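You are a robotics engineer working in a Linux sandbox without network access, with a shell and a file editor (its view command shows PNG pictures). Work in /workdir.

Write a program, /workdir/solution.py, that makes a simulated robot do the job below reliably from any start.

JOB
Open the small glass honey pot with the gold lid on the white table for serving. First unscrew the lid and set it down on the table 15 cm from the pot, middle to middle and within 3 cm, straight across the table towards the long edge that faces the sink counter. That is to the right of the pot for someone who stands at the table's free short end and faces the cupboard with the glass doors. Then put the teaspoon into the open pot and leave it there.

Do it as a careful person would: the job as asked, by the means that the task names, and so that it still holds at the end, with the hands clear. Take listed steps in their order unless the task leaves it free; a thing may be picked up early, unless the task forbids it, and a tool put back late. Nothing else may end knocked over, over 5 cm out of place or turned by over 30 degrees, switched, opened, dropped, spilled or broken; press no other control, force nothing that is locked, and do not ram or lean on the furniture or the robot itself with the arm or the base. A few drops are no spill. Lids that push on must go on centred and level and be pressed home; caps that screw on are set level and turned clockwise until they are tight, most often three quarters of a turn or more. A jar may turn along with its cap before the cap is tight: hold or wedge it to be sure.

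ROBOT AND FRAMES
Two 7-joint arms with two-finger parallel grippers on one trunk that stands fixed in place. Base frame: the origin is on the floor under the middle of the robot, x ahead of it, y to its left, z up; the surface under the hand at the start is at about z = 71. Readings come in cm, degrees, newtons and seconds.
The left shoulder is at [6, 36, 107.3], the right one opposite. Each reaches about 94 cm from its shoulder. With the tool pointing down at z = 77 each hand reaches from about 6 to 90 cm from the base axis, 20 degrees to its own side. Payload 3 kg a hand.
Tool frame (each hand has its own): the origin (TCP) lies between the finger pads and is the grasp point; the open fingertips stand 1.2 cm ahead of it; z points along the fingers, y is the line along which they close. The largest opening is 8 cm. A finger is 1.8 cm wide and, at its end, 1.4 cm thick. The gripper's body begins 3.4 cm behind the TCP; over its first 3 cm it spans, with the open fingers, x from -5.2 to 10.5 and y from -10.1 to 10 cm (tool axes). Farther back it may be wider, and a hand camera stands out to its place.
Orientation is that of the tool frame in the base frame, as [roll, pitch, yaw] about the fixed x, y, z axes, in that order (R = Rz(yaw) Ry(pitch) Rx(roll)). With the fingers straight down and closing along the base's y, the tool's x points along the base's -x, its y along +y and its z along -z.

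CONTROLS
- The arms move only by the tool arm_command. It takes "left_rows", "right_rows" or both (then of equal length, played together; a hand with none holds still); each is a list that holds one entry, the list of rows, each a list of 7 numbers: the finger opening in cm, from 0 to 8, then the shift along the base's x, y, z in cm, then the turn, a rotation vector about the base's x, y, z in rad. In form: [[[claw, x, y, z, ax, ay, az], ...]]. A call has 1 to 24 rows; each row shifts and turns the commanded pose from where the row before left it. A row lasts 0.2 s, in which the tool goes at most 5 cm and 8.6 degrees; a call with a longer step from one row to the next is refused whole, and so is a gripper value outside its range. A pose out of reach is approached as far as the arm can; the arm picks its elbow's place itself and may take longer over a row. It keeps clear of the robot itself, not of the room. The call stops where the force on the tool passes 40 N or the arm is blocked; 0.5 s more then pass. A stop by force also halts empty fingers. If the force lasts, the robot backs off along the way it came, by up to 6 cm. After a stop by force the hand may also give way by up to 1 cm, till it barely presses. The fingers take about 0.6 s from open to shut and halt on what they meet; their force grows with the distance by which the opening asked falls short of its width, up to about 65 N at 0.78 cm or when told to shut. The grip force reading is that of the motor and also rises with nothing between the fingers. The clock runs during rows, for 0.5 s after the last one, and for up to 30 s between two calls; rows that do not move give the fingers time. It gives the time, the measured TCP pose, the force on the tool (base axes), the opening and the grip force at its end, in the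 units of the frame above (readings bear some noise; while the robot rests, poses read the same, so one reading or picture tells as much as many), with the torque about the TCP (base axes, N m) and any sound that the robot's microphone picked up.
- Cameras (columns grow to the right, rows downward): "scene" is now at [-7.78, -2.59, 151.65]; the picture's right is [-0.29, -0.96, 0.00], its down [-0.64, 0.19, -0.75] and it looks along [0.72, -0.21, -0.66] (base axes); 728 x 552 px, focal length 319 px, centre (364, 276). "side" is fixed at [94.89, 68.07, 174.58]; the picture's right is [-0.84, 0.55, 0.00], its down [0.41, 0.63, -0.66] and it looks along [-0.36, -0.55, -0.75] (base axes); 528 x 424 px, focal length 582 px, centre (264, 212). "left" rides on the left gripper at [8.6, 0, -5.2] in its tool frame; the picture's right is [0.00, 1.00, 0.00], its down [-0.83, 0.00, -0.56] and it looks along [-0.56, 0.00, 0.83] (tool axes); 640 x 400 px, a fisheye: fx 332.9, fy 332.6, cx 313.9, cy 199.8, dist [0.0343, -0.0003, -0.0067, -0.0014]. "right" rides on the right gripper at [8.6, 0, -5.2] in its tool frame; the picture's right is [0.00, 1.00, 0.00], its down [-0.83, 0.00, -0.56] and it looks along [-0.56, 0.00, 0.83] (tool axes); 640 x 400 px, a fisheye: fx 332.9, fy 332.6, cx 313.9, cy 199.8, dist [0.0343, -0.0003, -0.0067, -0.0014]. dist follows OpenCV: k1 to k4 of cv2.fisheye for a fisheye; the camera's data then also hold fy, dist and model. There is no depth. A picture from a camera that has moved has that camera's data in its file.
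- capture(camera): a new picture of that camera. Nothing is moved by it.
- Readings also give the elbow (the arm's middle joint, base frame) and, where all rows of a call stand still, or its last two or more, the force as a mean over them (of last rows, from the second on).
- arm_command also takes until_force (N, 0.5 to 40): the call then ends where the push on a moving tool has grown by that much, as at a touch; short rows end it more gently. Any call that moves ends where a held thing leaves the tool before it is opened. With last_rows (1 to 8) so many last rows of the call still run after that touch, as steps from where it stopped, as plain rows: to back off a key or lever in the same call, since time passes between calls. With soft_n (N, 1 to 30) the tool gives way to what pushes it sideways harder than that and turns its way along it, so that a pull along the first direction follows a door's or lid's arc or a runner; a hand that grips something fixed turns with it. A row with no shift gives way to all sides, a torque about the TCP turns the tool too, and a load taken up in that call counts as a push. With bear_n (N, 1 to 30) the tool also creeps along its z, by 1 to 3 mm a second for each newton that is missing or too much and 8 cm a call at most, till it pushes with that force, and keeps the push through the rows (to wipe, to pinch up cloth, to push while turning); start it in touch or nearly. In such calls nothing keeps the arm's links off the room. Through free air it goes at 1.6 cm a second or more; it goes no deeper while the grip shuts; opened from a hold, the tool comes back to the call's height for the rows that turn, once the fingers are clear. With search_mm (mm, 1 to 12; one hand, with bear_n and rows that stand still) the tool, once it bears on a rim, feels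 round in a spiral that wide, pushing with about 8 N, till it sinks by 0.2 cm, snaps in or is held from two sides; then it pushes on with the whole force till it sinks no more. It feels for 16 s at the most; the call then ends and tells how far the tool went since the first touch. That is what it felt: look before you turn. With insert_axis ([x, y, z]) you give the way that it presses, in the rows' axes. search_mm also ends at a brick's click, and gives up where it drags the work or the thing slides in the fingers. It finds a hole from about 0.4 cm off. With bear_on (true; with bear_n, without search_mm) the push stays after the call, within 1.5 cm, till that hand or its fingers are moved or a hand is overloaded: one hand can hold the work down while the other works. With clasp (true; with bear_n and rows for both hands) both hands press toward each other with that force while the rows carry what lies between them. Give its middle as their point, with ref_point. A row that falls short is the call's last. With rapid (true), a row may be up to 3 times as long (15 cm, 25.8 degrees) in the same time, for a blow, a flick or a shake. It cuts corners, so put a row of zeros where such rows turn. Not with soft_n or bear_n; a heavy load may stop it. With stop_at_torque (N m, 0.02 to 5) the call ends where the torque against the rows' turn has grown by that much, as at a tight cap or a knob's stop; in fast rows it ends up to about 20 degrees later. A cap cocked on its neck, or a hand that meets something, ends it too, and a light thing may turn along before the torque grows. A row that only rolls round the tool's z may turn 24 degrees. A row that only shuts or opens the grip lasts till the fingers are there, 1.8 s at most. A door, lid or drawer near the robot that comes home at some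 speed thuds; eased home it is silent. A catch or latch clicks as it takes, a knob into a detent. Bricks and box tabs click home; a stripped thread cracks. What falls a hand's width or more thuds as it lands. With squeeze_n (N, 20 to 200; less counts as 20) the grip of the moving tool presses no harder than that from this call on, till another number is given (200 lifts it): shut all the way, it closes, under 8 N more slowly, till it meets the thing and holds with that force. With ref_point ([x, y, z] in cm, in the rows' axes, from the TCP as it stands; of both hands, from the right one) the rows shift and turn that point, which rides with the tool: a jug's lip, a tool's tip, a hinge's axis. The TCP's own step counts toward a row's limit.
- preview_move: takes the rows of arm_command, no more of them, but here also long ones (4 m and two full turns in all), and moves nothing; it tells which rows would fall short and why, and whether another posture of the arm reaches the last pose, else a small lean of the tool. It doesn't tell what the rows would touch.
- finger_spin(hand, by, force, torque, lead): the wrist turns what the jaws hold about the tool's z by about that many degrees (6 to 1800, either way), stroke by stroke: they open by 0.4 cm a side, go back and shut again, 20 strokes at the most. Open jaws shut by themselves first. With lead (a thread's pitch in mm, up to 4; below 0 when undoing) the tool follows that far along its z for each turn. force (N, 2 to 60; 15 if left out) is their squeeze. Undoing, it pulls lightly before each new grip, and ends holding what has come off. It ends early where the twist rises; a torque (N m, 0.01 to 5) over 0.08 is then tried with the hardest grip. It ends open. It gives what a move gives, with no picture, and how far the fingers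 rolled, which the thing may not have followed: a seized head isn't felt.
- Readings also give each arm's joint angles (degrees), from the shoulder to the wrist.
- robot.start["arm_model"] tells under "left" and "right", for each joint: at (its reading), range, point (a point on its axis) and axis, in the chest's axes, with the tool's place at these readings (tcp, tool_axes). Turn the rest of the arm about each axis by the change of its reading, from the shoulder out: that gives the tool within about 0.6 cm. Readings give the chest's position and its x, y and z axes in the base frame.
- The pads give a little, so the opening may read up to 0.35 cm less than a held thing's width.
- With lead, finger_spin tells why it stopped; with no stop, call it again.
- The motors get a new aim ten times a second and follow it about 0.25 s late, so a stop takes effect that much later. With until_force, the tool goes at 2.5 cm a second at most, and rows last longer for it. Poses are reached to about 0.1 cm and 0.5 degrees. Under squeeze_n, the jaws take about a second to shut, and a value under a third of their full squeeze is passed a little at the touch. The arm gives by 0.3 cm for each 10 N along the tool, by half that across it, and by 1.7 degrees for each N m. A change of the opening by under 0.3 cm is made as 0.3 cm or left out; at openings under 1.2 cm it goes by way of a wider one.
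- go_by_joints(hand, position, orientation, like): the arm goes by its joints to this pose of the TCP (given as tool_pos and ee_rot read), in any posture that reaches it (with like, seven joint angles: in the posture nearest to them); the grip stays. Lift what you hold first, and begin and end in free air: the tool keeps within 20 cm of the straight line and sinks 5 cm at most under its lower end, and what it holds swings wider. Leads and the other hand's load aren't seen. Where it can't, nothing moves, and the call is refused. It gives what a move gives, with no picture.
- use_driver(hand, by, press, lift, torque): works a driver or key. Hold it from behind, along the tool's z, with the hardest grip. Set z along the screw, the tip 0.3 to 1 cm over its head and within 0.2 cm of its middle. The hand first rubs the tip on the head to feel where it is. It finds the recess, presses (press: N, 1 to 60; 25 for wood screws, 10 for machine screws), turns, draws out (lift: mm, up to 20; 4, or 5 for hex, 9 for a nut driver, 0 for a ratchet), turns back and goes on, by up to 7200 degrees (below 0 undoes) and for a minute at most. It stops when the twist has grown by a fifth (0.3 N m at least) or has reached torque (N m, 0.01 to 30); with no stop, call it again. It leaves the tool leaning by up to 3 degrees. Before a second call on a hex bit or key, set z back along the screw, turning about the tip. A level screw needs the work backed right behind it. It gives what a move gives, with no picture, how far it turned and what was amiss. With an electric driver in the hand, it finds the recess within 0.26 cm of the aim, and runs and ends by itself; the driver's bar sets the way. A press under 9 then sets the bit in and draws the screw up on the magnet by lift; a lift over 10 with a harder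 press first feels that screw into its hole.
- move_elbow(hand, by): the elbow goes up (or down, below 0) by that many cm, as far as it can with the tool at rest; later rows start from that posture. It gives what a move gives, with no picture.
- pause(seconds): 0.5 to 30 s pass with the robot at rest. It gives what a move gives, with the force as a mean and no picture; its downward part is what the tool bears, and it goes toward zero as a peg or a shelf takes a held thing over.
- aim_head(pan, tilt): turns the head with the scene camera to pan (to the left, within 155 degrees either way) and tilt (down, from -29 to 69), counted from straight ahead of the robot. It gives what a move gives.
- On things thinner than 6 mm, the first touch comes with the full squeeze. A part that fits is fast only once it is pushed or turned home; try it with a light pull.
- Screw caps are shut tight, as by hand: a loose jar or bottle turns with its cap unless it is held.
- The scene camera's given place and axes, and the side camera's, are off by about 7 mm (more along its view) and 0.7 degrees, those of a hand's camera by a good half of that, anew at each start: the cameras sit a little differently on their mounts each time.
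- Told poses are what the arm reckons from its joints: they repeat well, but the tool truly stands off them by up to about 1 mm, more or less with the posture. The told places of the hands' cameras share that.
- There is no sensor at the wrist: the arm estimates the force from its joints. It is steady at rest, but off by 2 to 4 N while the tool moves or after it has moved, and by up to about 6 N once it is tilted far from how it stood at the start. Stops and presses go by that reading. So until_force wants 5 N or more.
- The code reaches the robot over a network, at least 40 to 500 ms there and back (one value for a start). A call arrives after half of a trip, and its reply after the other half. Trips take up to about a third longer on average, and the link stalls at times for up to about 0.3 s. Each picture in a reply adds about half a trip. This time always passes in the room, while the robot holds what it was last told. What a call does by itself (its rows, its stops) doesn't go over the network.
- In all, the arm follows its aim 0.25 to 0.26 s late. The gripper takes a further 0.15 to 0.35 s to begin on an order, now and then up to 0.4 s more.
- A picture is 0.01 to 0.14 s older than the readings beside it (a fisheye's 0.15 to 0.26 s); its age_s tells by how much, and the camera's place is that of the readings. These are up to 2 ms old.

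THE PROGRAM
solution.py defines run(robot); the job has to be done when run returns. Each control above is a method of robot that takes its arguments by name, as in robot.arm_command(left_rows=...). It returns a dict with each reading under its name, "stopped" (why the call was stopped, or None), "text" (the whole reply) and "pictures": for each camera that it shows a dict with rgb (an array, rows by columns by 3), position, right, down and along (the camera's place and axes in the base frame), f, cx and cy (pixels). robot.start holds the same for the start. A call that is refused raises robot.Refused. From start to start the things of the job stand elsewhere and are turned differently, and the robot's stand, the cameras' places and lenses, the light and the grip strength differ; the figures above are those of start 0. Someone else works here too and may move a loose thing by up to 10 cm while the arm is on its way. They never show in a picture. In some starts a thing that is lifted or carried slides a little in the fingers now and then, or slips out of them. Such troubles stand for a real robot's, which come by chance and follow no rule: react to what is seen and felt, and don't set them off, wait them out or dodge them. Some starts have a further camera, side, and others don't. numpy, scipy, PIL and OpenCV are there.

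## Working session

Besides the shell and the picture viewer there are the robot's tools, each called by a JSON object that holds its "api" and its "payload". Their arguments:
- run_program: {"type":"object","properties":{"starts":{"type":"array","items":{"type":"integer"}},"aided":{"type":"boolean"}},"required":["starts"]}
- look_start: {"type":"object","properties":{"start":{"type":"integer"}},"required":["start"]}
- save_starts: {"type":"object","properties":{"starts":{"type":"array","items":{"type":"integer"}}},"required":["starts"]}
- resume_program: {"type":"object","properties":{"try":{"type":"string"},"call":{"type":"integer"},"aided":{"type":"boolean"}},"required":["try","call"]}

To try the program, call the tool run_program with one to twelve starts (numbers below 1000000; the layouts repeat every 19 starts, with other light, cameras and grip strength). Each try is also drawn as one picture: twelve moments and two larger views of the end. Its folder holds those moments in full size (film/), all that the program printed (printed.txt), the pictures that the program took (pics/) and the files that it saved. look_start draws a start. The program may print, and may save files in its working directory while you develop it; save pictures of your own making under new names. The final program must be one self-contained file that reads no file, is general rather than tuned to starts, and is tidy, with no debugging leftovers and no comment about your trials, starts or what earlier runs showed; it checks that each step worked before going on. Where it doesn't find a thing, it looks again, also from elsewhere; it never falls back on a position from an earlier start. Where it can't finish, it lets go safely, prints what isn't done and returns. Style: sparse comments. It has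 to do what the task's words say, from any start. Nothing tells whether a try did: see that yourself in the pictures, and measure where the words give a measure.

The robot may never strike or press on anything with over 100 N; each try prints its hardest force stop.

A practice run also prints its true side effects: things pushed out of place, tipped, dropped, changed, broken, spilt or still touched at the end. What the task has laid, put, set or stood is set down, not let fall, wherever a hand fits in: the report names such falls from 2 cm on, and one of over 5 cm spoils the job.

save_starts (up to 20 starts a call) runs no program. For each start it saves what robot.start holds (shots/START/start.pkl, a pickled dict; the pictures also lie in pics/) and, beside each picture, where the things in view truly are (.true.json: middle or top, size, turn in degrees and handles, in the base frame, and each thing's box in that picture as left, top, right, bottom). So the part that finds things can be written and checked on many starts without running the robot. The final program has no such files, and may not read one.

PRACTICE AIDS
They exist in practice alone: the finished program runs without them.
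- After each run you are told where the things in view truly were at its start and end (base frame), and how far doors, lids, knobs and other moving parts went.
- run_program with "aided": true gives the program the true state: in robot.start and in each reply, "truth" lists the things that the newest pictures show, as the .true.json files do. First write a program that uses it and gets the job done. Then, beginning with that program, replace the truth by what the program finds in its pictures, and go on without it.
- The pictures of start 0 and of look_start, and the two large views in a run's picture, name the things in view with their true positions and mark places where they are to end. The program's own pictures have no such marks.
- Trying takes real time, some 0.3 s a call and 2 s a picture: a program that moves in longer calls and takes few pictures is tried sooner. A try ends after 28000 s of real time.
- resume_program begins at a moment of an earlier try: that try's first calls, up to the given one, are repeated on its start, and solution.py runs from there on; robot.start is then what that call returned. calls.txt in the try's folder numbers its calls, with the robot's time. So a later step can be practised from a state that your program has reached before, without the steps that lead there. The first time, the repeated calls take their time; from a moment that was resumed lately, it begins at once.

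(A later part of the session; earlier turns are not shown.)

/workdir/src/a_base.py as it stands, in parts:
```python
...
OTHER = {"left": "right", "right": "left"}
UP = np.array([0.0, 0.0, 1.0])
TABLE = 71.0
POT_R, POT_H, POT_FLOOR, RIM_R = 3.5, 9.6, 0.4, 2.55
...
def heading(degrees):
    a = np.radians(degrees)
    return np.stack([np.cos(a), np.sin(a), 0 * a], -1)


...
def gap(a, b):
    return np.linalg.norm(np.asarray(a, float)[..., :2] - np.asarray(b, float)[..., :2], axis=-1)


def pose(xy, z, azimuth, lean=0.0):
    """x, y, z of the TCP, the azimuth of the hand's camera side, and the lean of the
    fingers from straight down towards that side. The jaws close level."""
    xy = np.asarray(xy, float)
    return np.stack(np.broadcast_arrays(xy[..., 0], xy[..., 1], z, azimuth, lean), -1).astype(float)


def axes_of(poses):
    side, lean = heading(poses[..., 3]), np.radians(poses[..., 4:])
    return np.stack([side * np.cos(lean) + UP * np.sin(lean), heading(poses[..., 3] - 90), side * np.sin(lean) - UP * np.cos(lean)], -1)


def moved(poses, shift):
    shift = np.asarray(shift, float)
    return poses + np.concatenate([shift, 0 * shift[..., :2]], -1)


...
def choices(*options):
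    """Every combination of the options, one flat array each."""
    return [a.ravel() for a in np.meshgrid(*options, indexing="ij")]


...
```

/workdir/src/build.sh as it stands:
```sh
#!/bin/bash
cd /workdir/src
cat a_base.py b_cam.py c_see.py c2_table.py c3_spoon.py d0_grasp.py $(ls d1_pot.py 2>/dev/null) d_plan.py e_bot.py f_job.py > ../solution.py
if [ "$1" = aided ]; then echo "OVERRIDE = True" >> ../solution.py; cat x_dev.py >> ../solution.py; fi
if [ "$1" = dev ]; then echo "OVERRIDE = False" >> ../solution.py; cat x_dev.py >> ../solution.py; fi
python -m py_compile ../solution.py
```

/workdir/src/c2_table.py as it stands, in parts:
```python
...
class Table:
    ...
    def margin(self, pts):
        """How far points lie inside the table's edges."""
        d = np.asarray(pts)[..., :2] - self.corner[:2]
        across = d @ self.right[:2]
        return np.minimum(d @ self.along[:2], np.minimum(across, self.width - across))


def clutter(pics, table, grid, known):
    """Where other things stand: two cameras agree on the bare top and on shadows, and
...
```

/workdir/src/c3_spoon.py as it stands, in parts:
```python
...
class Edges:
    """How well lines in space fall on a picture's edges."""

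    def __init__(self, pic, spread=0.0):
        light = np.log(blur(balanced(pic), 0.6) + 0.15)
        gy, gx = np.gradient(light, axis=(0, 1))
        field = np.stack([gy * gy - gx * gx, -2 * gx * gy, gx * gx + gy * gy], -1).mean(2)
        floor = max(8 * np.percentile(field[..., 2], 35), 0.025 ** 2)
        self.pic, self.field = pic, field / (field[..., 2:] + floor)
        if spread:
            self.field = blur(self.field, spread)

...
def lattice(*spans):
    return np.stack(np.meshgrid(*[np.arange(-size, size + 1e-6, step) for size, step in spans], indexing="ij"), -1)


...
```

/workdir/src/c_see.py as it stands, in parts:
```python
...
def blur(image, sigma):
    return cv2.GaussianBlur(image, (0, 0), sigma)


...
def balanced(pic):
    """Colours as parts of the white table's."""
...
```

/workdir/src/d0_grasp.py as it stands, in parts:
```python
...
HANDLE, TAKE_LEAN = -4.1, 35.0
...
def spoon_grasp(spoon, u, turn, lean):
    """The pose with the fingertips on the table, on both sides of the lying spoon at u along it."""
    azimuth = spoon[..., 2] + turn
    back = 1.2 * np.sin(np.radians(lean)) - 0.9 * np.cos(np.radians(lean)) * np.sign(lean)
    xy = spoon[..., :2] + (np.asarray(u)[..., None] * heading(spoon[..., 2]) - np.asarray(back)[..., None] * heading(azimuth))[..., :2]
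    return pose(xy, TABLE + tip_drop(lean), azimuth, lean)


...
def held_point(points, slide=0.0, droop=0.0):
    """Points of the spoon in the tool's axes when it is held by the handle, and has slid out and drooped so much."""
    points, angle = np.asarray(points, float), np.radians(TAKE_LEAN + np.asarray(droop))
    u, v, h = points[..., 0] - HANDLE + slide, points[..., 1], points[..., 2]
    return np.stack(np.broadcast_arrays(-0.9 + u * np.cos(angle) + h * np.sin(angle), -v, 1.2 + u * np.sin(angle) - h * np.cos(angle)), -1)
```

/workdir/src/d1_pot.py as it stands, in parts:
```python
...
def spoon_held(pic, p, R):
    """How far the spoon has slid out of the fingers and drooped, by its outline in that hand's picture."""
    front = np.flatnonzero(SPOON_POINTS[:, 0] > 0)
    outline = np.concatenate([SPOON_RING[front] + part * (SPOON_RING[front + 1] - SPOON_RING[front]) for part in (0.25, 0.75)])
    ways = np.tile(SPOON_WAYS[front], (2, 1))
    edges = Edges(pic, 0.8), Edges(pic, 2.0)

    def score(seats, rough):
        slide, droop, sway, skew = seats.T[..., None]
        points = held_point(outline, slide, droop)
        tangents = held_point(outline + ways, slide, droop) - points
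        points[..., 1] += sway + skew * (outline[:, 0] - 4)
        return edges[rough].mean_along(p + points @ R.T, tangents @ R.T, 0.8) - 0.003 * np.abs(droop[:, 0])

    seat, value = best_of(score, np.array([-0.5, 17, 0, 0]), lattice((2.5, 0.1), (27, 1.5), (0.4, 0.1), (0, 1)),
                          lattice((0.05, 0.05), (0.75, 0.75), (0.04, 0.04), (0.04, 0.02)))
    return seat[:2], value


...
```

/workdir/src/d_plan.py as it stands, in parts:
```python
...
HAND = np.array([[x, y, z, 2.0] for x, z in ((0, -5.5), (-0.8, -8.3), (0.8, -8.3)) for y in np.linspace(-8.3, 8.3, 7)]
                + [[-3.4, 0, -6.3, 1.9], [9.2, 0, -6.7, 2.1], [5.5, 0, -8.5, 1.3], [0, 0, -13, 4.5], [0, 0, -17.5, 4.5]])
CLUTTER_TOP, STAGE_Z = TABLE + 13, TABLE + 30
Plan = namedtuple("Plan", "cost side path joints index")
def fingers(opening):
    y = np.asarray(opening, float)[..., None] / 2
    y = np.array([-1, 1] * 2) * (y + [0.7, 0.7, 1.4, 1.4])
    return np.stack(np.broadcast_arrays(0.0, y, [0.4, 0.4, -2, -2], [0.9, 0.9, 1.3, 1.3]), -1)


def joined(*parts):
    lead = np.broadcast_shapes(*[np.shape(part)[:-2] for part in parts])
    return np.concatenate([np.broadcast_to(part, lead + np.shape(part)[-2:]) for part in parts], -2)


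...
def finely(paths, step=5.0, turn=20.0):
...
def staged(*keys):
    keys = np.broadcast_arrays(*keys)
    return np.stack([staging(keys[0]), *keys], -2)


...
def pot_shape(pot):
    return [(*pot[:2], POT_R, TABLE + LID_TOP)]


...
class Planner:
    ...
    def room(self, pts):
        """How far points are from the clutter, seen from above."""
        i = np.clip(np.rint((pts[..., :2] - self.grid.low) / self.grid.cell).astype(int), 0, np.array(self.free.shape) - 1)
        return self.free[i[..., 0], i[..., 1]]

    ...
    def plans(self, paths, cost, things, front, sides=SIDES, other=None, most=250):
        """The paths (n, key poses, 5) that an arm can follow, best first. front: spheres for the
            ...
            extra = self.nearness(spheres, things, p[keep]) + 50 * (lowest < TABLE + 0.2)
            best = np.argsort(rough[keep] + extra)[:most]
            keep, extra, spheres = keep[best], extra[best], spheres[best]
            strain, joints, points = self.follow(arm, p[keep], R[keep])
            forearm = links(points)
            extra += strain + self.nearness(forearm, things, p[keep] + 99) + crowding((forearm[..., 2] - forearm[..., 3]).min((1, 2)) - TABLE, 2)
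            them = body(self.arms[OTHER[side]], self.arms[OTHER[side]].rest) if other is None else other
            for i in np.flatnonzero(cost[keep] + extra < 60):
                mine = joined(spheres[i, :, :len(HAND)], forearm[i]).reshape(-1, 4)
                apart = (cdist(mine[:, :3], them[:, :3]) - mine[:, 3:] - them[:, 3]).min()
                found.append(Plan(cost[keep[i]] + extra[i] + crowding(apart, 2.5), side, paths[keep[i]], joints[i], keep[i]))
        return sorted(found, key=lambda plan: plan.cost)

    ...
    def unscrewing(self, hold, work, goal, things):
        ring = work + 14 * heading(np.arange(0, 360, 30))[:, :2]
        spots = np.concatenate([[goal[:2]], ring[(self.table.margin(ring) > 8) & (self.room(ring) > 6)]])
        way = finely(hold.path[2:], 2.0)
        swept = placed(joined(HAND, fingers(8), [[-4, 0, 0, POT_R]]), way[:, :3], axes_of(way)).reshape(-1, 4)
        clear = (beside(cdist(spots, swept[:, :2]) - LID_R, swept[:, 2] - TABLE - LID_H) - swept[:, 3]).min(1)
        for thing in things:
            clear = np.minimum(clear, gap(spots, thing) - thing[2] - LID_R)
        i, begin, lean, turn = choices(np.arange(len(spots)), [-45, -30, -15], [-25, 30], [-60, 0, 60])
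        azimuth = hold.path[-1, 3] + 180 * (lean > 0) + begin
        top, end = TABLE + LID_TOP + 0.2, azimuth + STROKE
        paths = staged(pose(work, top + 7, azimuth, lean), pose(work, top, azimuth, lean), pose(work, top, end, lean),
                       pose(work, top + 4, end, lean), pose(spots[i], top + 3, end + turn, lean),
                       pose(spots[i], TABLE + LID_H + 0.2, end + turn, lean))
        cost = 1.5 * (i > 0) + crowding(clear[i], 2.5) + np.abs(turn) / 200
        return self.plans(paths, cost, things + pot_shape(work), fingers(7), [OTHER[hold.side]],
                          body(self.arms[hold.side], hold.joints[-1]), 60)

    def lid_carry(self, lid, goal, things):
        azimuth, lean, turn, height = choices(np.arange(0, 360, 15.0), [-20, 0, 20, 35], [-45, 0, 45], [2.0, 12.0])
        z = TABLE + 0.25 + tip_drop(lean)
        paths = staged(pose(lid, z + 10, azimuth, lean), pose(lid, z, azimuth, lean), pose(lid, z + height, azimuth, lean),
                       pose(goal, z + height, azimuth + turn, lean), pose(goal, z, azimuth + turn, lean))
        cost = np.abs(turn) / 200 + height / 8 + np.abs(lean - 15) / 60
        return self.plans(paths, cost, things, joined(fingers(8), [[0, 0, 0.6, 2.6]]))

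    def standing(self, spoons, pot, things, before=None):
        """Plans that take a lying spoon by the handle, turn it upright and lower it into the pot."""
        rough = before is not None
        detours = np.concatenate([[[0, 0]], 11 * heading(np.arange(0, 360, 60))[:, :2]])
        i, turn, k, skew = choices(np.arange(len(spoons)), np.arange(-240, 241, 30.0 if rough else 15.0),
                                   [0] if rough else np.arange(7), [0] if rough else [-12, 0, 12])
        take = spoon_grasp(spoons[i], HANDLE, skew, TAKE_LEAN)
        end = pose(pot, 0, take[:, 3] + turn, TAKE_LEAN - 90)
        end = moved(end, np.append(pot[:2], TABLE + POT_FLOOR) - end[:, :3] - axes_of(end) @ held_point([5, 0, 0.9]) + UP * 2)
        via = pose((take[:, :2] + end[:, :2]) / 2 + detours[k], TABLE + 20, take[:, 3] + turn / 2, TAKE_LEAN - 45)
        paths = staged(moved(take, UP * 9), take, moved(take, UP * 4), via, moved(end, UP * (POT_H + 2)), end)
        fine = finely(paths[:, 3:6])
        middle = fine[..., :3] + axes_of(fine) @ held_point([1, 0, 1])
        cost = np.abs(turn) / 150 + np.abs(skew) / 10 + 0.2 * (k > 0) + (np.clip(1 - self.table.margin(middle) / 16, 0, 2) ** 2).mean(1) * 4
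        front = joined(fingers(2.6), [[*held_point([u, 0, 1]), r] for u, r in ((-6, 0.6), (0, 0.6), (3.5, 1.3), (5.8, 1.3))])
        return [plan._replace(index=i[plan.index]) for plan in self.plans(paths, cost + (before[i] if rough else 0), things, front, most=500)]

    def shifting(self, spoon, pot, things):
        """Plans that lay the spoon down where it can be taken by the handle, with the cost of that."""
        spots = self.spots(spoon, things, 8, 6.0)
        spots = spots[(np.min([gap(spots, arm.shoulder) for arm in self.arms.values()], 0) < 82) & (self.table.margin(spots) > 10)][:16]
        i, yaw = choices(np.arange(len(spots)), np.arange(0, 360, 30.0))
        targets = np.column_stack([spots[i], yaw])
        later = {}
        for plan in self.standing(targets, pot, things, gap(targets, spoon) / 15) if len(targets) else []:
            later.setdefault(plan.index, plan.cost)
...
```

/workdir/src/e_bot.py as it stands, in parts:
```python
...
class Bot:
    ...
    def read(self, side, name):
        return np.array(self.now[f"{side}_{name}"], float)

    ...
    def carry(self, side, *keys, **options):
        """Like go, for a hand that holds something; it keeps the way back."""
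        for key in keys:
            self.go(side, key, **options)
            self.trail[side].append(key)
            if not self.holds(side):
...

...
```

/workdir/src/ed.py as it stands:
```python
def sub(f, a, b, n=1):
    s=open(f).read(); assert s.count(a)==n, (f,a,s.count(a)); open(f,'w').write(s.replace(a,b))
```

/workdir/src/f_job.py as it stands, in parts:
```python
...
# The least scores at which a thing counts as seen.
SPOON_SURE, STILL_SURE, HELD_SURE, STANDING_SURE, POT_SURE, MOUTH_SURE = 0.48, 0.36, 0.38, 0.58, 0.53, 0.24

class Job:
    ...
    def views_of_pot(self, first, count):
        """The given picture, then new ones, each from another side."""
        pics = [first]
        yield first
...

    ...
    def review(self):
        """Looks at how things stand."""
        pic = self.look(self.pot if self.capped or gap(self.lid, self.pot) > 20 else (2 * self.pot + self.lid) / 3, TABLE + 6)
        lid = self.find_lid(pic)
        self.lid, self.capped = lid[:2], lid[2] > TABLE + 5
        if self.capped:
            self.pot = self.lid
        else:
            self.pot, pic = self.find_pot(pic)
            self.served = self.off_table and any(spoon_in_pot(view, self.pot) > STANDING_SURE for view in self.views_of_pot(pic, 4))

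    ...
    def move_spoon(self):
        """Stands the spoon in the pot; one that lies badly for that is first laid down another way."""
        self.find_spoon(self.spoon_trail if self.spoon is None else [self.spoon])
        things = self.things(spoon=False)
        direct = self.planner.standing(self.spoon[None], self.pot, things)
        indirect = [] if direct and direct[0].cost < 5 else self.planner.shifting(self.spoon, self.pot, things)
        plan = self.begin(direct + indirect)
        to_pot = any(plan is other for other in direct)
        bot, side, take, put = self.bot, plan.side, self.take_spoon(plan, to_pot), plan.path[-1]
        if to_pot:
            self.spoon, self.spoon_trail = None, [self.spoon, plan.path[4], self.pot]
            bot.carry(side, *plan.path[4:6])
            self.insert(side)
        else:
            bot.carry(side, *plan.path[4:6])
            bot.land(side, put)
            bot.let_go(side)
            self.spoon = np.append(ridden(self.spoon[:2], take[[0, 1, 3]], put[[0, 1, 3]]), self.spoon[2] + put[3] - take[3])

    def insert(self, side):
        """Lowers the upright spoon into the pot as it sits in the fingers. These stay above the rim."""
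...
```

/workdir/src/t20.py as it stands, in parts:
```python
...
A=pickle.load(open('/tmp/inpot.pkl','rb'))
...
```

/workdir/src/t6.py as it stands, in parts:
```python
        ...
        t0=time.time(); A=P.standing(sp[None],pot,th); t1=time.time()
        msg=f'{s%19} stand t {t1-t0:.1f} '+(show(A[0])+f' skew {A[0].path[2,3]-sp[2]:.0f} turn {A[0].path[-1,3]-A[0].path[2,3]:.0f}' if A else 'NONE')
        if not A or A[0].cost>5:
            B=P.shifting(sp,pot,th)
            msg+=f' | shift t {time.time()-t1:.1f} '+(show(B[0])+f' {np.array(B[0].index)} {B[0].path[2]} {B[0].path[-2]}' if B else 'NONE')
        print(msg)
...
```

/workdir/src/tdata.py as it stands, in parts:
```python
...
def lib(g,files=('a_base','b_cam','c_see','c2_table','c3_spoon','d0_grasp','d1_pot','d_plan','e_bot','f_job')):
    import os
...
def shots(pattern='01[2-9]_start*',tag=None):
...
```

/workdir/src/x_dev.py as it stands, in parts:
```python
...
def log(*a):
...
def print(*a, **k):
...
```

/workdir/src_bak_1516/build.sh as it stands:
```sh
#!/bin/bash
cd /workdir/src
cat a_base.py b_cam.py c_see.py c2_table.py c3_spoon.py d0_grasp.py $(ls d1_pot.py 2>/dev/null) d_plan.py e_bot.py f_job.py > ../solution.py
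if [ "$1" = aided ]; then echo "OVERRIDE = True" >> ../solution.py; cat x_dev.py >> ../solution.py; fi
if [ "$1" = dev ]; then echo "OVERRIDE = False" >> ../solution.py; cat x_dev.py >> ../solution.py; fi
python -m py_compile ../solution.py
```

```bash
cd /workdir/src; python - <<'EOF'
from ed import sub
s=open('d_plan.py').read()
a=s.index('    def standing('); b=s.index('    def shifting(')
s=s[:a]+'''    def exposure(self, paths):
        """For how long these paths hold the spoon where it could bounce off the table or into the clutter."""
        fine = finely(paths)
        middle, ahead = (fine[..., :3] + axes_of(fine) @ held_point([u, 0, 1]) for u in (0, 1))
        height = middle[..., 2] - TABLE
        landings = np.array([middle, middle - 0.9 * height[..., None] * (ahead - middle)])
        space = np.minimum(self.table.margin(landings), self.room(landings) + 5).min(0)
        steps = np.diff(fine, axis=1)
        seconds = np.maximum(np.linalg.norm(steps[..., :3], axis=-1) / 15, np.linalg.norm(steps[..., 3:], axis=-1) / 35)
        return ((np.clip(1 - space / (5 + 0.6 * height), 0, 2) ** 2 + height / 200)[:, 1:] * seconds).sum(1)

    def standing(self, spoons, pot, things, before=None):
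        """Plans that take a lying spoon by the handle, carry it low, turn it upright and lower it into the pot.
        before: the cost of getting each of many spoons to lie there; these are planned more roughly."""
        rough = before is not None
        ring = pot[:2] + 15 * heading(np.arange(0, 360, 45))[:, :2]
        i, turn, k, onward, skew = choices(np.arange(len(spoons)), np.arange(-240, 241, 30.0 if rough else 15.0),
                                           [-1] if rough else np.arange(-1, 8), [0.5] if rough else [0.1, 0.5], [0] if rough else [-10, 0, 10])
        take = spoon_grasp(spoons[i], HANDLE, skew, TAKE_LEAN)
        end = pose(pot, 0, take[:, 3] + turn, TAKE_LEAN - 90)
        end = moved(end, np.append(pot[:2], TABLE + POT_FLOOR + 2) - end[:, :3] - axes_of(end) @ held_point([5, 0, 0.9]))
        low = pose(np.where(k[:, None] < 0, take[:, :2], ring[k]), take[:, 2] + 3, take[:, 3] + 0.4 * turn * (k >= 0), TAKE_LEAN)
        via = pose(low[:, :2] + onward[:, None] * (end - low)[:, :2], TABLE + 19, (low[:, 3] + end[:, 3]) / 2, TAKE_LEAN - 45)
        paths = staged(moved(take, UP * 9), take, moved(take, UP * 3), low, via, moved(end, UP * (POT_H + 2)), end)
        cost = np.abs(turn) / 200 + np.abs(skew) / 6 + gap(low, take) / 50 + 2.5 * self.exposure(paths[:, 3:7])
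        front = joined(fingers(2.6), [[*held_point([u, 0, 1]), r] for u, r in ((-6, 0.6), (0, 0.6), (3.5, 1.3), (5.8, 1.3))])
        return [plan._replace(index=i[plan.index]) for plan in self.plans(paths, cost + (before[i] if rough else 0), things, front, most=500)]

'''+s[b:]
open('d_plan.py','w').write(s)
sub('d_plan.py','mine = joined(spheres[i, :, :len(HAND)], forearm[i]).reshape(-1, 4)','mine = joined(spheres[i], forearm[i]).reshape(-1, 4)')
sub('d_plan.py','''things + pot_shape(work), fingers(7), [OTHER''','''things + pot_shape(work), joined(fingers(7), LID_HELD), [OTHER''')
sub('d_plan.py','''joined(fingers(8), [[0, 0, 0.6, 2.6]]))''','''joined(fingers(8), LID_HELD))''')
sub('d_plan.py','''CLUTTER_TOP, STAGE_Z''','''LID_HELD = np.array([[x, 0, 0.6, 1.5] for x in (-1.4, 1.4)])
CLUTTER_TOP, STAGE_Z''')
sub('f_job.py','''            self.spoon, self.spoon_trail = None, [self.spoon, plan.path[4], self.pot]
            bot.carry(side, *plan.path[4:6])
            self.insert(side)
        else:
            bot.carry(side, *plan.path[4:6])''','''            self.spoon, self.spoon_trail = None, [self.spoon, plan.path[5], self.pot]
            bot.carry(side, *plan.path[4:7])
            self.insert(side)
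        else:
            bot.carry(side, *plan.path[4:6])''')
sub('f_job.py','self.views_of_pot(pic, 4))','self.views_of_pot(pic, 6))')
sub('t6.py',"f' {np.array(B[0].index)} {B[0]","f' {B[0]")
sub('t6.py',"turn {A[0].path[-1,3]-A[0].path[2,3]:.0f}'","turn {A[0].path[-1,3]-A[0].path[2,3]:.0f} low {gap(A[0].path[4],A[0].path[3]):.0f} exp {P.exposure(A[0].path[None,3:7])[0]:.2f}'")
EOF
python t6.py os | cut -c1-250
```

```text
0 open 1.0 t 0.5 way 0 az -105.0 -105.0 left c 0.0 q [ 2. 60.  6. 94. 77. 86. 27.] | top [-120.  -25.] goal right c 1.0 q [  27.   40.    8.  120.   47.   28. -130.]
0 stand t 0.7 right c 5.3 q [ 92.  62. -53. 103. -26.  24. 108.] skew 0 turn 75 low 0 exp 0.28 | shift t 2.3 right c 4.5 q [ 34.  64. -10.  78.  27.  20. -23.] [ 77.47   1.74  72.44 263.   -20.  ] [ 76.08  -3.53  74.64 210.   -20.  ]
1 open 1.2 t 0.3 way 0 az -60.0 -60.0 left c 0.0 q [ 16.  57.   5.  99. 134.  65.  14.] | top [-90. -25.] goal right c 1.2 q [  27.   42.   -1.  115.   64.   26. -124.]
1 stand t 0.0 NONE | shift t 1.2 left c 5.1 q [ 14.  70.   4.  64. -58.  33. -89.] [83.56 14.13 72.5  51.   35.  ] [83.74 15.42 74.7  30.   35.  ]
2 open 2.1 t 0.6 way 0 az -30.0 -30.0 right c 0.0 q [ 66.  57.  -7.  99. -84.  82. -25.] | top [-45. -25.] temp left c 2.1 q [  27.   66.   -4.   63.   21.   72. -151.]
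2 stand t 0.0 NONE | shift t 1.8 right c 6.8 q [  25.   73.   -3.   49.    0.   77. -187.] [  81.8    -4.     72.44 -124.    -20.  ] [ 71.32  -8.82  74.64  30.   -20.  ]
3 open 5.6 t 0.3 way 13 az -75.0 -75.0 left c 3.1 q [  4.  60.  11.  92. 106.  68.  23.] | top [-105.  -25.] temp right c 2.5 q [  25.   52.   -4.   92.   34.   52. -137.]
3 stand t 0.6 left c 6.5 q [ 50.  74. -40.  59. -20.  57. 105.] skew 0 turn -75 low 8 exp 0.91 | shift t 2.0 left c 8.9 q [19. 57.  7. 89. 53. 56. 44.] [ 89.78  28.11  72.47 -47.    48.  ] [  59.89   -1.45   84.47 -120.     48.  ]
4 open 2.7 t 0.2 way 0 az 75.0 75.0 right c 0.0 q [  2.  60.   7.  93. 104.  72.  25.] | top [ 60. -25.] temp left c 2.7 q [ 25.  67.  -0.  70.  34.  26. -64.]
4 stand t 0.8 right c 3.8 q [ -14.   52.   33.   96.   48.   42. -123.] skew 0 turn 165 low 11 exp 0.32
6 open 2.5 t 0.1 way 0 az 60.0 60.0 right c 0.0 q [ 35.  78.  -0.  55. 144.  45.  26.] | top [ 45. -25.] temp left c 2.5 q [  4.  78.  -1.  45.  31.  52. -90.]
6 stand t 0.9 right c 2.5 q [ 18.  73.  32.  59.  39.  23. -93.] skew 0 turn -75 low 0 exp 0.44
7 open 2.8 t 0.2 way 0 az -15.0 -15.0 left c 0.0 q [  42.   73.   -1.   64. -143.   49.  -23.] | top [-45. -25.] temp right c 2.8 q [  -2.   62.    4.   73.   15.   65. -143.]
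7 stand t 0.0 NONE | shift t 2.4 left c 4.5 q [ 24.  57.  -1.  84.   2.  39. -98.] [75.21  8.97 72.2  52.    0.  ] [70.6   8.31 74.4  60.    0.  ]
8 open 3.6 t 0.3 way 9 az -60.0 -60.0 left c 2.6 q [ 16.  58.   6.  96. 134.  64.  15.] | top [-90. -25.] goal right c 1.0 q [  21.   60.   -7.   76.   26.   65. -149.]
8 stand t 0.6 left c 6.2 q [  17.   67.    5.   58.   63.   56. -111.] skew 0 turn 105 low 19 exp 0.29 | shift t 2.3 left c 4.8 q [16. 73. -8. 53.  9. 54. 38.] [ 77.56  25.21  72.2  164.     0.  ] [ 81.7   20.25  74.4  210.     0.  ]
9 open 1.0 t 0.2 way 0 az -75.0 -75.0 left c 0.0 q [ 25.  76.   4.  61. 118.  58.  36.] | top [-105.  -25.] goal right c 0.9 q [  13.   48.   -4.  100.   30.   52. -149.]
9 stand t 0.5 left c 3.9 q [  4.  71.  44.  75.  30.  12. -92.] skew 0 turn 135 low 0 exp 0.43
10 open 5.9 t 0.3 way 17 az -60.0 -60.0 left c 3.6 q [ 12.  58.  10.  96. 131.  61.  13.] | top [-90. -25.] temp right c 2.3 q [  19.   63.   -7.   70.   26.   68. -149.]
10 stand t 0.0 NONE | shift t 1.5 right c 9.0 q [ 31.  78. -17.  47. -16.  72. -58.] [ 84.99  -5.76  72.5  382.    35.  ] [ 77.   -16.55  74.7  270.    35.  ]
11 open 1.0 t 0.2 way 0 az -75.0 -75.0 left c 0.0 q [ 18.  71.   5.  70. 114.  62.  33.] | top [-105.  -25.] goal right c 1.0 q [  18.   50.   -5.   96.   32.   52. -144.]
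11 stand t 0.4 left c 1.9 q [   0.   69.   36.   68.   31.   43. -105.] skew 0 turn 15 low 0 exp 0.42
12 open 6.0 t 0.3 way 17 az -75.0 -75.0 left c 3.7 q [ -5.  55.  14. 105. 102.  69.  17.] | top [-105.  -25.] temp right c 2.3 q [  24.   73.   -4.   51.   29.   68. -126.]
12 stand t 0.7 left c 41.3 q [ 56.  63. -45.  87. -19.  51. 113.] skew 10 turn -60 low 9 exp 0.73 | shift t 1.6 left c 8.9 q [  33.   76.   -1.   50.  -23.   47. -103.] [ 87.29  19.87  72.44 -28.    20.  ] [76.08 -3.53 74.64 30.   20.  ]
13 open 2.1 t 0.2 way 0 az 75.0 75.0 right c 0.0 q [ 20.  73.   4.  66. 115.  61.  34.] | top [ 45. -25.] temp left c 2.1 q [   6.   55.    4.   90.   40.   31. -101.]
13 stand t 0.0 NONE | shift t 2.1 left c 9.0 q [ 52.  52.  -5.  93. -22.  44. -55.] [85.69 25.6  72.44 57.   20.  ] [52.82 -9.32 84.44 60.   20.  ]
14 open 1.1 t 0.1 way 0 az -60.0 -60.0 left c 0.0 q [ 20.  62.   4.  88. 136.  60.  18.] | top [-105.  -25.] goal right c 1.1 q [  20.   47.   -4.  101.   33.   49. -144.]
14 stand t 0.0 NONE | shift t 1.7 left c 6.9 q [   2.   74.   15.   52.    5.   62. -116.] [ 80.27   4.88  72.44 110.   -20.  ] [ 79.03  18.52  74.64  60.   -20.  ]
15 open 1.2 t 0.1 way 0 az -60.0 -60.0 left c 0.0 q [ 17.  58.   5.  95. 134.  63.  16.] | top [-90. -25.] goal right c 1.2 q [  26.   43.   -2.  113.   63.   28. -123.]
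15 stand t 0.7 right c 2.8 q [  19.   45.    8.   96.  103.   27. -134.] skew 0 turn -135 low 0 exp 0.33
16 open 10.6 t 4.3 way 33 az 15.0 15.0 left c 7.6 q [  42.   61.    8.   91. -117.   78.  -28.] | top [-15. -25.] temp right c 2.9 q [  12.   69.    1.   58.   11.   76. -157.]
16 stand t 0.2 left c 2.1 q [ -7.  74.  31.  55.  37.  31. -94.] skew 0 turn 45 low 0 exp 0.28
17 open 0.7 t 0.5 way 0 az -60.0 -60.0 left c 0.0 q [ 14.  52.   6. 108. 135.  69.  10.] | top [-90. -25.] goal right c 0.7 q [  22.   54.   -6.   87.   27.   60. -150.]
17 stand t 0.7 right c 46.7 q [  -3.   64.   34.   74.   23.   69. -120.] skew -10 turn 240 low 17 exp 0.73 | shift t 2.0 left c 8.5 q [ 32.  44.  11. 114. 108.  30.  26.] [ 76.95   5.16  72.47 257.    48.  ] [ 47.    -7.91  84.47 270.    48.  ]
18 open 1.4 t 0.6 way 0 az 0.0 0.0 left c 0.0 q [  51.   53.   -7.  108. -130.   69.  -11.] | top [150.  30.] goal right c 1.4 q [10. 51.  4. 93. 19. 60. 30.]
18 stand t 1.3 left c 5.5 q [  -2.   61.   33.   78.   23.   71. -123.] skew 0 turn 60 low 0 exp 0.64 | shift t 3.3 right c 7.8 q [ 48.  41. -10. 121. -91.  38. -25.] [ 57.9   12.59  72.47 -12.    48.  ] [ 53.44  -9.26  74.67 -30.    48.  ]
6 open 2.5 t 0.1 way 0 az 60.0 60.0 right c 0.0 q [ 35.  78.  -0.  54. 144.  44.  26.] | top [ 45. -25.] temp left c 2.5 q [  4.  78.  -1.  45.  31.  52. -90.]
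6 stand t 0.9 right c 2.5 q [ 18.  73.  32.  59.  39.  23. -92.] skew 0 turn -75 low 0 exp 0.44
```

```bash
cd /workdir/src; python - <<'EOF'
from ed import sub
sub('c3_spoon.py','''    def __init__(self, pic, spread=0.0):
        light = np.log(blur(balanced(pic), 0.6) + 0.15)''','''    def __init__(self, pic, spread=0.0, grain=0.6):
        light = np.log(blur(balanced(pic), grain) + 0.15)''')
sub('c3_spoon.py','''0.025 ** 2)''','''(0.015 / grain) ** 2)''')
sub('d1_pot.py','edges = Edges(pic, 0.8), Edges(pic, 2.0)','edges = Edges(pic, 0.8, GR), Edges(pic, 2.0, GR)')
EOF
cat > t22.py <<'EOF'
from tdata import *
lib(globals())
A=[d for d in shots('01[4-9]_start*','insert') if d['frame'][0][2]>91]
N=[d for d in shots('016_start*','sight_lid')][::3]
for GR in (0.6,1.0,1.5,2.2):
    S,E=[],[]
    for d in A:
        s=d['truth']['teaspoon']; p,R=d['frame']
        c = R.T @ (s[:3] - p); g = lattice((3, 0.05), (50, 0.5)).reshape(-1, 2)
        e = np.linalg.norm(held_point([0, 0, 0.68], g[:, 0], g[:, 1]) - c, axis=1)
        seat,sc=spoon_held(d['pic'],p,R); S.append(sc); E.append(seat-g[e.argmin()])
    E=np.array(E)
    print(GR,len(A),'pos',np.sort(S)[:6],'neg',np.sort([spoon_held(d['pic'],*d['frame'])[1] for d in N])[-4:],'err mean',E.mean(0),'sd',E.std(0),'max',np.abs(E).max(0))
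EOF
python t22.py
```

```text
0.6 35 pos [0.32 0.34 0.34 0.38 0.43 0.47] neg [0.19 0.2  0.2  0.22] err mean [0.14 0.24] sd [0.19 2.06] max [0.55 6.75]
1.0 35 pos [0.36 0.38 0.39 0.44 0.46 0.53] neg [0.22 0.23 0.23 0.23] err mean [0.12 0.13] sd [0.18 2.05] max [0.5  6.75]
1.5 35 pos [0.41 0.43 0.45 0.5  0.51 0.59] neg [0.25 0.26 0.26 0.28] err mean [0.14 0.24] sd [0.15 1.93] max [0.5 6. ]
2.2 35 pos [0.45 0.47 0.49 0.55 0.57 0.59] neg [0.28 0.29 0.3  0.31] err mean [0.15 0.3 ] sd [0.16 2.19] max [0.45 6.75]
```

```bash
cd /workdir/src; python - <<'EOF'
from ed import sub
sub('d1_pot.py','edges = Edges(pic, 0.8, GR), Edges(pic, 2.0, GR)','edges = Edges(pic, 0.8, 1.5), Edges(pic, 2.0, 1.5)')
sub('f_job.py','0.48, 0.36, 0.38, 0.58,','0.48, 0.36, 0.32, 0.58,')
EOF
./build.sh dev
```

```text
(no output)
```

{"api": "run_program", "payload": {"starts": [19,22,26,28,30,34,37,38,39,40,41,42], "aided": true}}

```text
start 19: the program ran to its end; ended at 309 s after 197 calls; force stops 0; side effects: none; picture: runs/017_start19/film.png
truly, at the start (base frame, cm): honey jar middle [60.2, 8.1, 75.8], turned -135.0 degrees; lid middle [60.2, 8.1, 80.2], turned -135.0 degrees; work table top [119.2, -39.2, 71.0], turned -135.0 degrees; teaspoon middle [77.6, 2.8, 71.7], turned 83.0 degrees; honey jar top [60.2, 8.1, 71.4], turned -135.0 degrees; plastic cup middle [82.0, -31.0, 76.0], turned -135.0 degrees; plastic cup middle [87.6, -22.5, 76.0], turned -95.0 degrees; jug lid middle [101.1, -36.0, 88.2], turned -35.0 degrees; plastic cup middle [96.8, -17.6, 76.0], turned -55.0 degrees
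truly, at the end (base frame, cm): honey jar middle [60.3, 8.0, 75.8], turned -135.0 degrees; lid middle [49.6, -2.6, 71.7], turned 165.0 degrees; work table top [119.2, -39.2, 71.0], turned -135.0 degrees; teaspoon middle [59.6, 6.6, 78.2], turned 62.0 degrees; honey jar top [60.3, 8.0, 71.4], turned -135.0 degrees
Looking again: stopped in row 4 (left hand): the held thing left the tool; the commanded pose is now the measured one
Done.

start 22: the program ran to its end; ended at 261 s after 155 calls; force stops 0; side effects: none; picture: runs/017_start22/film.png
truly, at the start (base frame, cm): honey jar middle [81.2, 11.8, 75.8], turned -135.0 degrees; lid middle [81.2, 11.8, 80.2], turned -135.0 degrees; teaspoon middle [91.0, 26.8, 71.7], turned -47.0 degrees; honey jar top [81.2, 11.8, 71.4], turned -135.0 degrees; plastic cup middle [80.8, -29.8, 76.0], turned -135.0 degrees; plastic cup middle [86.4, -21.3, 76.0], turned -95.0 degrees
truly, at the end (base frame, cm): honey jar middle [81.4, 11.7, 75.8], turned -134.0 degrees; lid middle [71.1, 0.8, 71.7], turned 167.0 degrees; work table top [122.7, -42.8, 71.0], turned -135.0 degrees; teaspoon middle [82.0, 13.1, 78.2], turned -115.0 degrees; honey jar top [81.4, 11.7, 71.4], turned -134.0 degrees
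Done.

start 26: the program ran to its end; ended at 376 s after 203 calls; force stops 0; side effects: none; picture: runs/017_start26/film.png
truly, at the start (base frame, cm): honey jar middle [73.1, -15.7, 75.8], turned -135.0 degrees; lid middle [73.1, -15.7, 80.2], turned -135.0 degrees; work table top [119.1, -46.3, 71.0], turned -135.0 degrees; teaspoon middle [75.7, 9.5, 71.7], turned -128.0 degrees; honey jar top [73.1, -15.7, 71.4], turned -135.0 degrees
truly, at the end (base frame, cm): honey jar middle [73.1, -15.7, 75.8], turned -135.0 degrees; lid middle [62.8, -26.4, 71.7], turned 105.0 degrees; work table top [119.1, -46.3, 71.0], turned -135.0 degrees; teaspoon middle [74.5, -15.2, 78.2], turned -146.0 degrees; honey jar top [73.1, -15.7, 71.4], turned -135.0 degrees
Looking again: the teaspoon is not where it lay
Done.

start 28: the program ran to its end; ended at 273 s after 161 calls; force stops 0; side effects: none; picture: runs/017_start28/film.png
truly, at the start (base frame, cm): honey jar middle [74.3, -11.8, 75.8], turned -135.0 degrees; lid middle [74.3, -11.8, 80.2], turned -135.0 degrees; work table top [122.7, -49.8, 71.0], turned -135.0 degrees; teaspoon middle [82.5, 11.4, 71.7], turned -28.0 degrees; honey jar top [74.3, -11.8, 71.4], turned -135.0 degrees; plastic cup middle [80.8, -37.0, 76.0], turned -135.0 degrees
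truly, at the end (base frame, cm): honey jar middle [74.3, -11.7, 75.8], turned -135.0 degrees; lid middle [63.7, -22.5, 71.7], turned 165.0 degrees; work table top [122.7, -49.8, 71.0], turned -135.0 degrees; teaspoon middle [73.5, -10.5, 78.2], turned -70.0 degrees; honey jar top [74.3, -11.7, 71.4], turned -135.0 degrees
Looking again: the teaspoon is not where it lay
Done.

start 30: the program ran to its end; ended at 240 s after 130 calls; force stops 0; side effects: none; picture: runs/017_start30/film.png
truly, at the start (base frame, cm): honey jar middle [74.8, -5.4, 75.8], turned -135.0 degrees; lid middle [74.8, -5.4, 80.2], turned -135.0 degrees; work table top [126.2, -39.2, 71.0], turned -135.0 degrees; teaspoon middle [82.6, 31.0, 71.7], turned 70.0 degrees; honey jar top [74.8, -5.4, 71.4], turned -135.0 degrees
truly, at the end (base frame, cm): honey jar middle [75.1, -5.1, 75.8], turned -129.0 degrees; lid middle [64.2, -16.1, 71.7], turned 166.0 degrees; work table top [126.2, -39.2, 71.0], turned -135.0 degrees; teaspoon middle [75.0, -6.7, 78.2], turned 77.0 degrees; honey jar top [75.1, -5.1, 71.4], turned -129.0 degrees
Done.

start 34: the program ran to its end; ended at 208 s after 134 calls; force stops 0; side effects: none; picture: runs/017_start34/film.png
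truly, at the start (base frame, cm): honey jar middle [70.6, -0.2, 75.8], turned -135.0 degrees; lid middle [70.6, -0.2, 80.2], turned -135.0 degrees; teaspoon middle [92.4, -17.3, 71.7], turned 19.0 degrees; honey jar top [70.6, -0.2, 71.4], turned -135.0 degrees
truly, at the end (base frame, cm): honey jar middle [70.6, -0.2, 75.8], turned -135.0 degrees; lid middle [60.2, -10.8, 71.7], turned 165.0 degrees; work table top [126.2, -46.3, 71.0], turned -135.0 degrees; teaspoon middle [70.2, 1.4, 78.3], turned -67.0 degrees; honey jar top [70.6, -0.2, 71.4], turned -135.0 degrees
Done.

start 37: the program ran to its end; ended at 216 s after 138 calls; force stops 0; side effects: none; picture: runs/017_start37/film.png
truly, at the start (base frame, cm): honey jar middle [62.1, -1.4, 75.8], turned -90.0 degrees; lid middle [62.1, -1.4, 80.2], turned -90.0 degrees; work table top [127.0, -13.5, 71.0], turned -90.0 degrees; teaspoon middle [57.4, 12.7, 71.7], turned -12.0 degrees; honey jar top [62.1, -1.4, 71.4], turned -90.0 degrees; funnel middle [77.7, 7.0, 77.2], turned 0.0 degrees
truly, at the end (base frame, cm): honey jar middle [62.1, -1.3, 75.8], turned -90.0 degrees; lid middle [62.3, -16.1, 71.7], turned 150.0 degrees; work table top [127.0, -13.5, 71.0], turned -90.0 degrees; teaspoon middle [60.9, -2.3, 78.2], turned 45.0 degrees; honey jar top [62.1, -1.3, 71.4], turned -90.0 degrees
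Done.

start 38: the program ran to its end; ended at 286 s after 181 calls; force stops 0; side effects: none; picture: runs/017_start38/film.png
truly, at the start (base frame, cm): honey jar middle [60.2, 8.1, 75.8], turned -135.0 degrees; lid middle [60.2, 8.1, 80.2], turned -135.0 degrees; work table top [119.2, -39.2, 71.0], turned -135.0 degrees; teaspoon middle [77.6, 2.8, 71.7], turned 83.0 degrees; honey jar top [60.2, 8.1, 71.4], turned -135.0 degrees; plastic cup middle [82.0, -31.0, 76.0], turned -135.0 degrees; plastic cup middle [87.6, -22.5, 76.0], turned -95.0 degrees
truly, at the end (base frame, cm): honey jar middle [60.2, 8.1, 75.8], turned -135.0 degrees; lid middle [49.5, -2.5, 71.7], turned 169.0 degrees; work table top [119.2, -39.2, 71.0], turned -135.0 degrees; teaspoon middle [59.1, 7.1, 78.2], turned 40.0 degrees; honey jar top [60.2, 8.1, 71.4], turned -135.0 degrees
Looking again: the teaspoon is not where it lay
Done.

start 39: the program ran to its end; ended at 279 s after 171 calls; force stops 0; side effects: none; picture: runs/017_start39/film.png
truly, at the start (base frame, cm): honey jar middle [69.0, 0.4, 75.8], turned -135.0 degrees; lid middle [69.0, 0.4, 80.2], turned -135.0 degrees; work table top [126.2, -46.3, 71.0], turned -135.0 degrees; teaspoon middle [83.4, 13.3, 71.7], turned 81.0 degrees; honey jar top [69.0, 0.4, 71.4], turned -135.0 degrees
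truly, at the end (base frame, cm): honey jar middle [69.0, 0.4, 75.8], turned -135.0 degrees; lid middle [58.4, -10.2, 71.7], turned 167.0 degrees; work table top [126.2, -46.3, 71.0], turned -135.0 degrees; teaspoon middle [68.2, -0.7, 78.1], turned 63.0 degrees; honey jar top [69.0, 0.4, 71.4], turned -135.0 degrees
Done.

start 40: the program ran to its end; ended at 463 s after 236 calls; force stops 0; side effects: none; picture: runs/017_start40/film.png
truly, at the start (base frame, cm): honey jar middle [52.7, 4.0, 75.8], turned -135.0 degrees; lid middle [52.7, 4.0, 80.2], turned -135.0 degrees; teaspoon middle [82.0, -3.7, 71.7], turned -124.0 degrees; honey jar top [52.7, 4.0, 71.4], turned -135.0 degrees; plastic cup middle [80.6, -36.8, 76.0], turned -135.0 degrees; plastic cup middle [86.3, -28.3, 76.0], turned -95.0 degrees; jug lid middle [99.7, -41.7, 88.2], turned -35.0 degrees; plastic cup middle [95.5, -23.3, 76.0], turned -55.0 degrees
truly, at the end (base frame, cm): honey jar middle [52.7, 4.0, 75.8], turned -135.0 degrees; lid middle [42.3, -6.7, 71.7], turned 168.0 degrees; teaspoon middle [51.2, 3.6, 78.2], turned -2.0 degrees; honey jar top [52.7, 4.0, 71.4], turned -135.0 degrees
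Looking again: the teaspoon is not where it lay
Looking again: the teaspoon is not in the jaws as it should be
Done.

start 41: the program ran to its end; ended at 280 s after 168 calls; force stops 0; side effects: none; picture: runs/017_start41/film.png
truly, at the start (base frame, cm): honey jar middle [81.2, 11.8, 75.8], turned -135.0 degrees; lid middle [81.2, 11.8, 80.2], turned -135.0 degrees; work table top [122.7, -42.8, 71.0], turned -135.0 degrees; teaspoon middle [91.0, 26.8, 71.7], turned -47.0 degrees; honey jar top [81.2, 11.8, 71.4], turned -135.0 degrees; plastic cup middle [80.8, -29.8, 76.0], turned -135.0 degrees; plastic cup middle [86.4, -21.3, 76.0], turned -95.0 degrees
truly, at the end (base frame, cm): honey jar middle [81.3, 11.9, 75.8], turned -135.0 degrees; lid middle [71.2, 1.5, 71.7], turned 164.0 degrees; work table top [122.7, -42.8, 71.0], turned -135.0 degrees; teaspoon middle [82.3, 13.1, 78.2], turned -125.0 degrees; honey jar top [81.3, 11.9, 71.4], turned -135.0 degrees
Done.

start 42: the program ran to its end; ended at 261 s after 161 calls; force stops 0; side effects: none; picture: runs/017_start42/film.png
truly, at the start (base frame, cm): honey jar middle [70.6, -9.4, 75.8], turned -135.0 degrees; lid middle [70.6, -9.4, 80.2], turned -135.0 degrees; work table top [119.2, -46.3, 71.0], turned -135.0 degrees; teaspoon middle [69.1, 10.1, 71.7], turned 106.0 degrees; honey jar top [70.6, -9.4, 71.4], turned -135.0 degrees; plastic cup middle [82.5, -38.6, 76.0], turned -135.0 degrees
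truly, at the end (base frame, cm): honey jar middle [70.6, -9.4, 75.8], turned -135.0 degrees; lid middle [59.8, -20.2, 71.7], turned 162.0 degrees; work table top [119.2, -46.3, 71.0], turned -135.0 degrees; teaspoon middle [70.7, -7.7, 78.2], turned -77.0 degrees; honey jar top [70.6, -9.4, 71.4], turned -135.0 degrees
Done.
```

```bash
cd /workdir/src; ./build.sh; grep -n "truth\|open(\|pickle" ../solution.py; wc -l ../solution.py
```

```text
1294 ../solution.py
```

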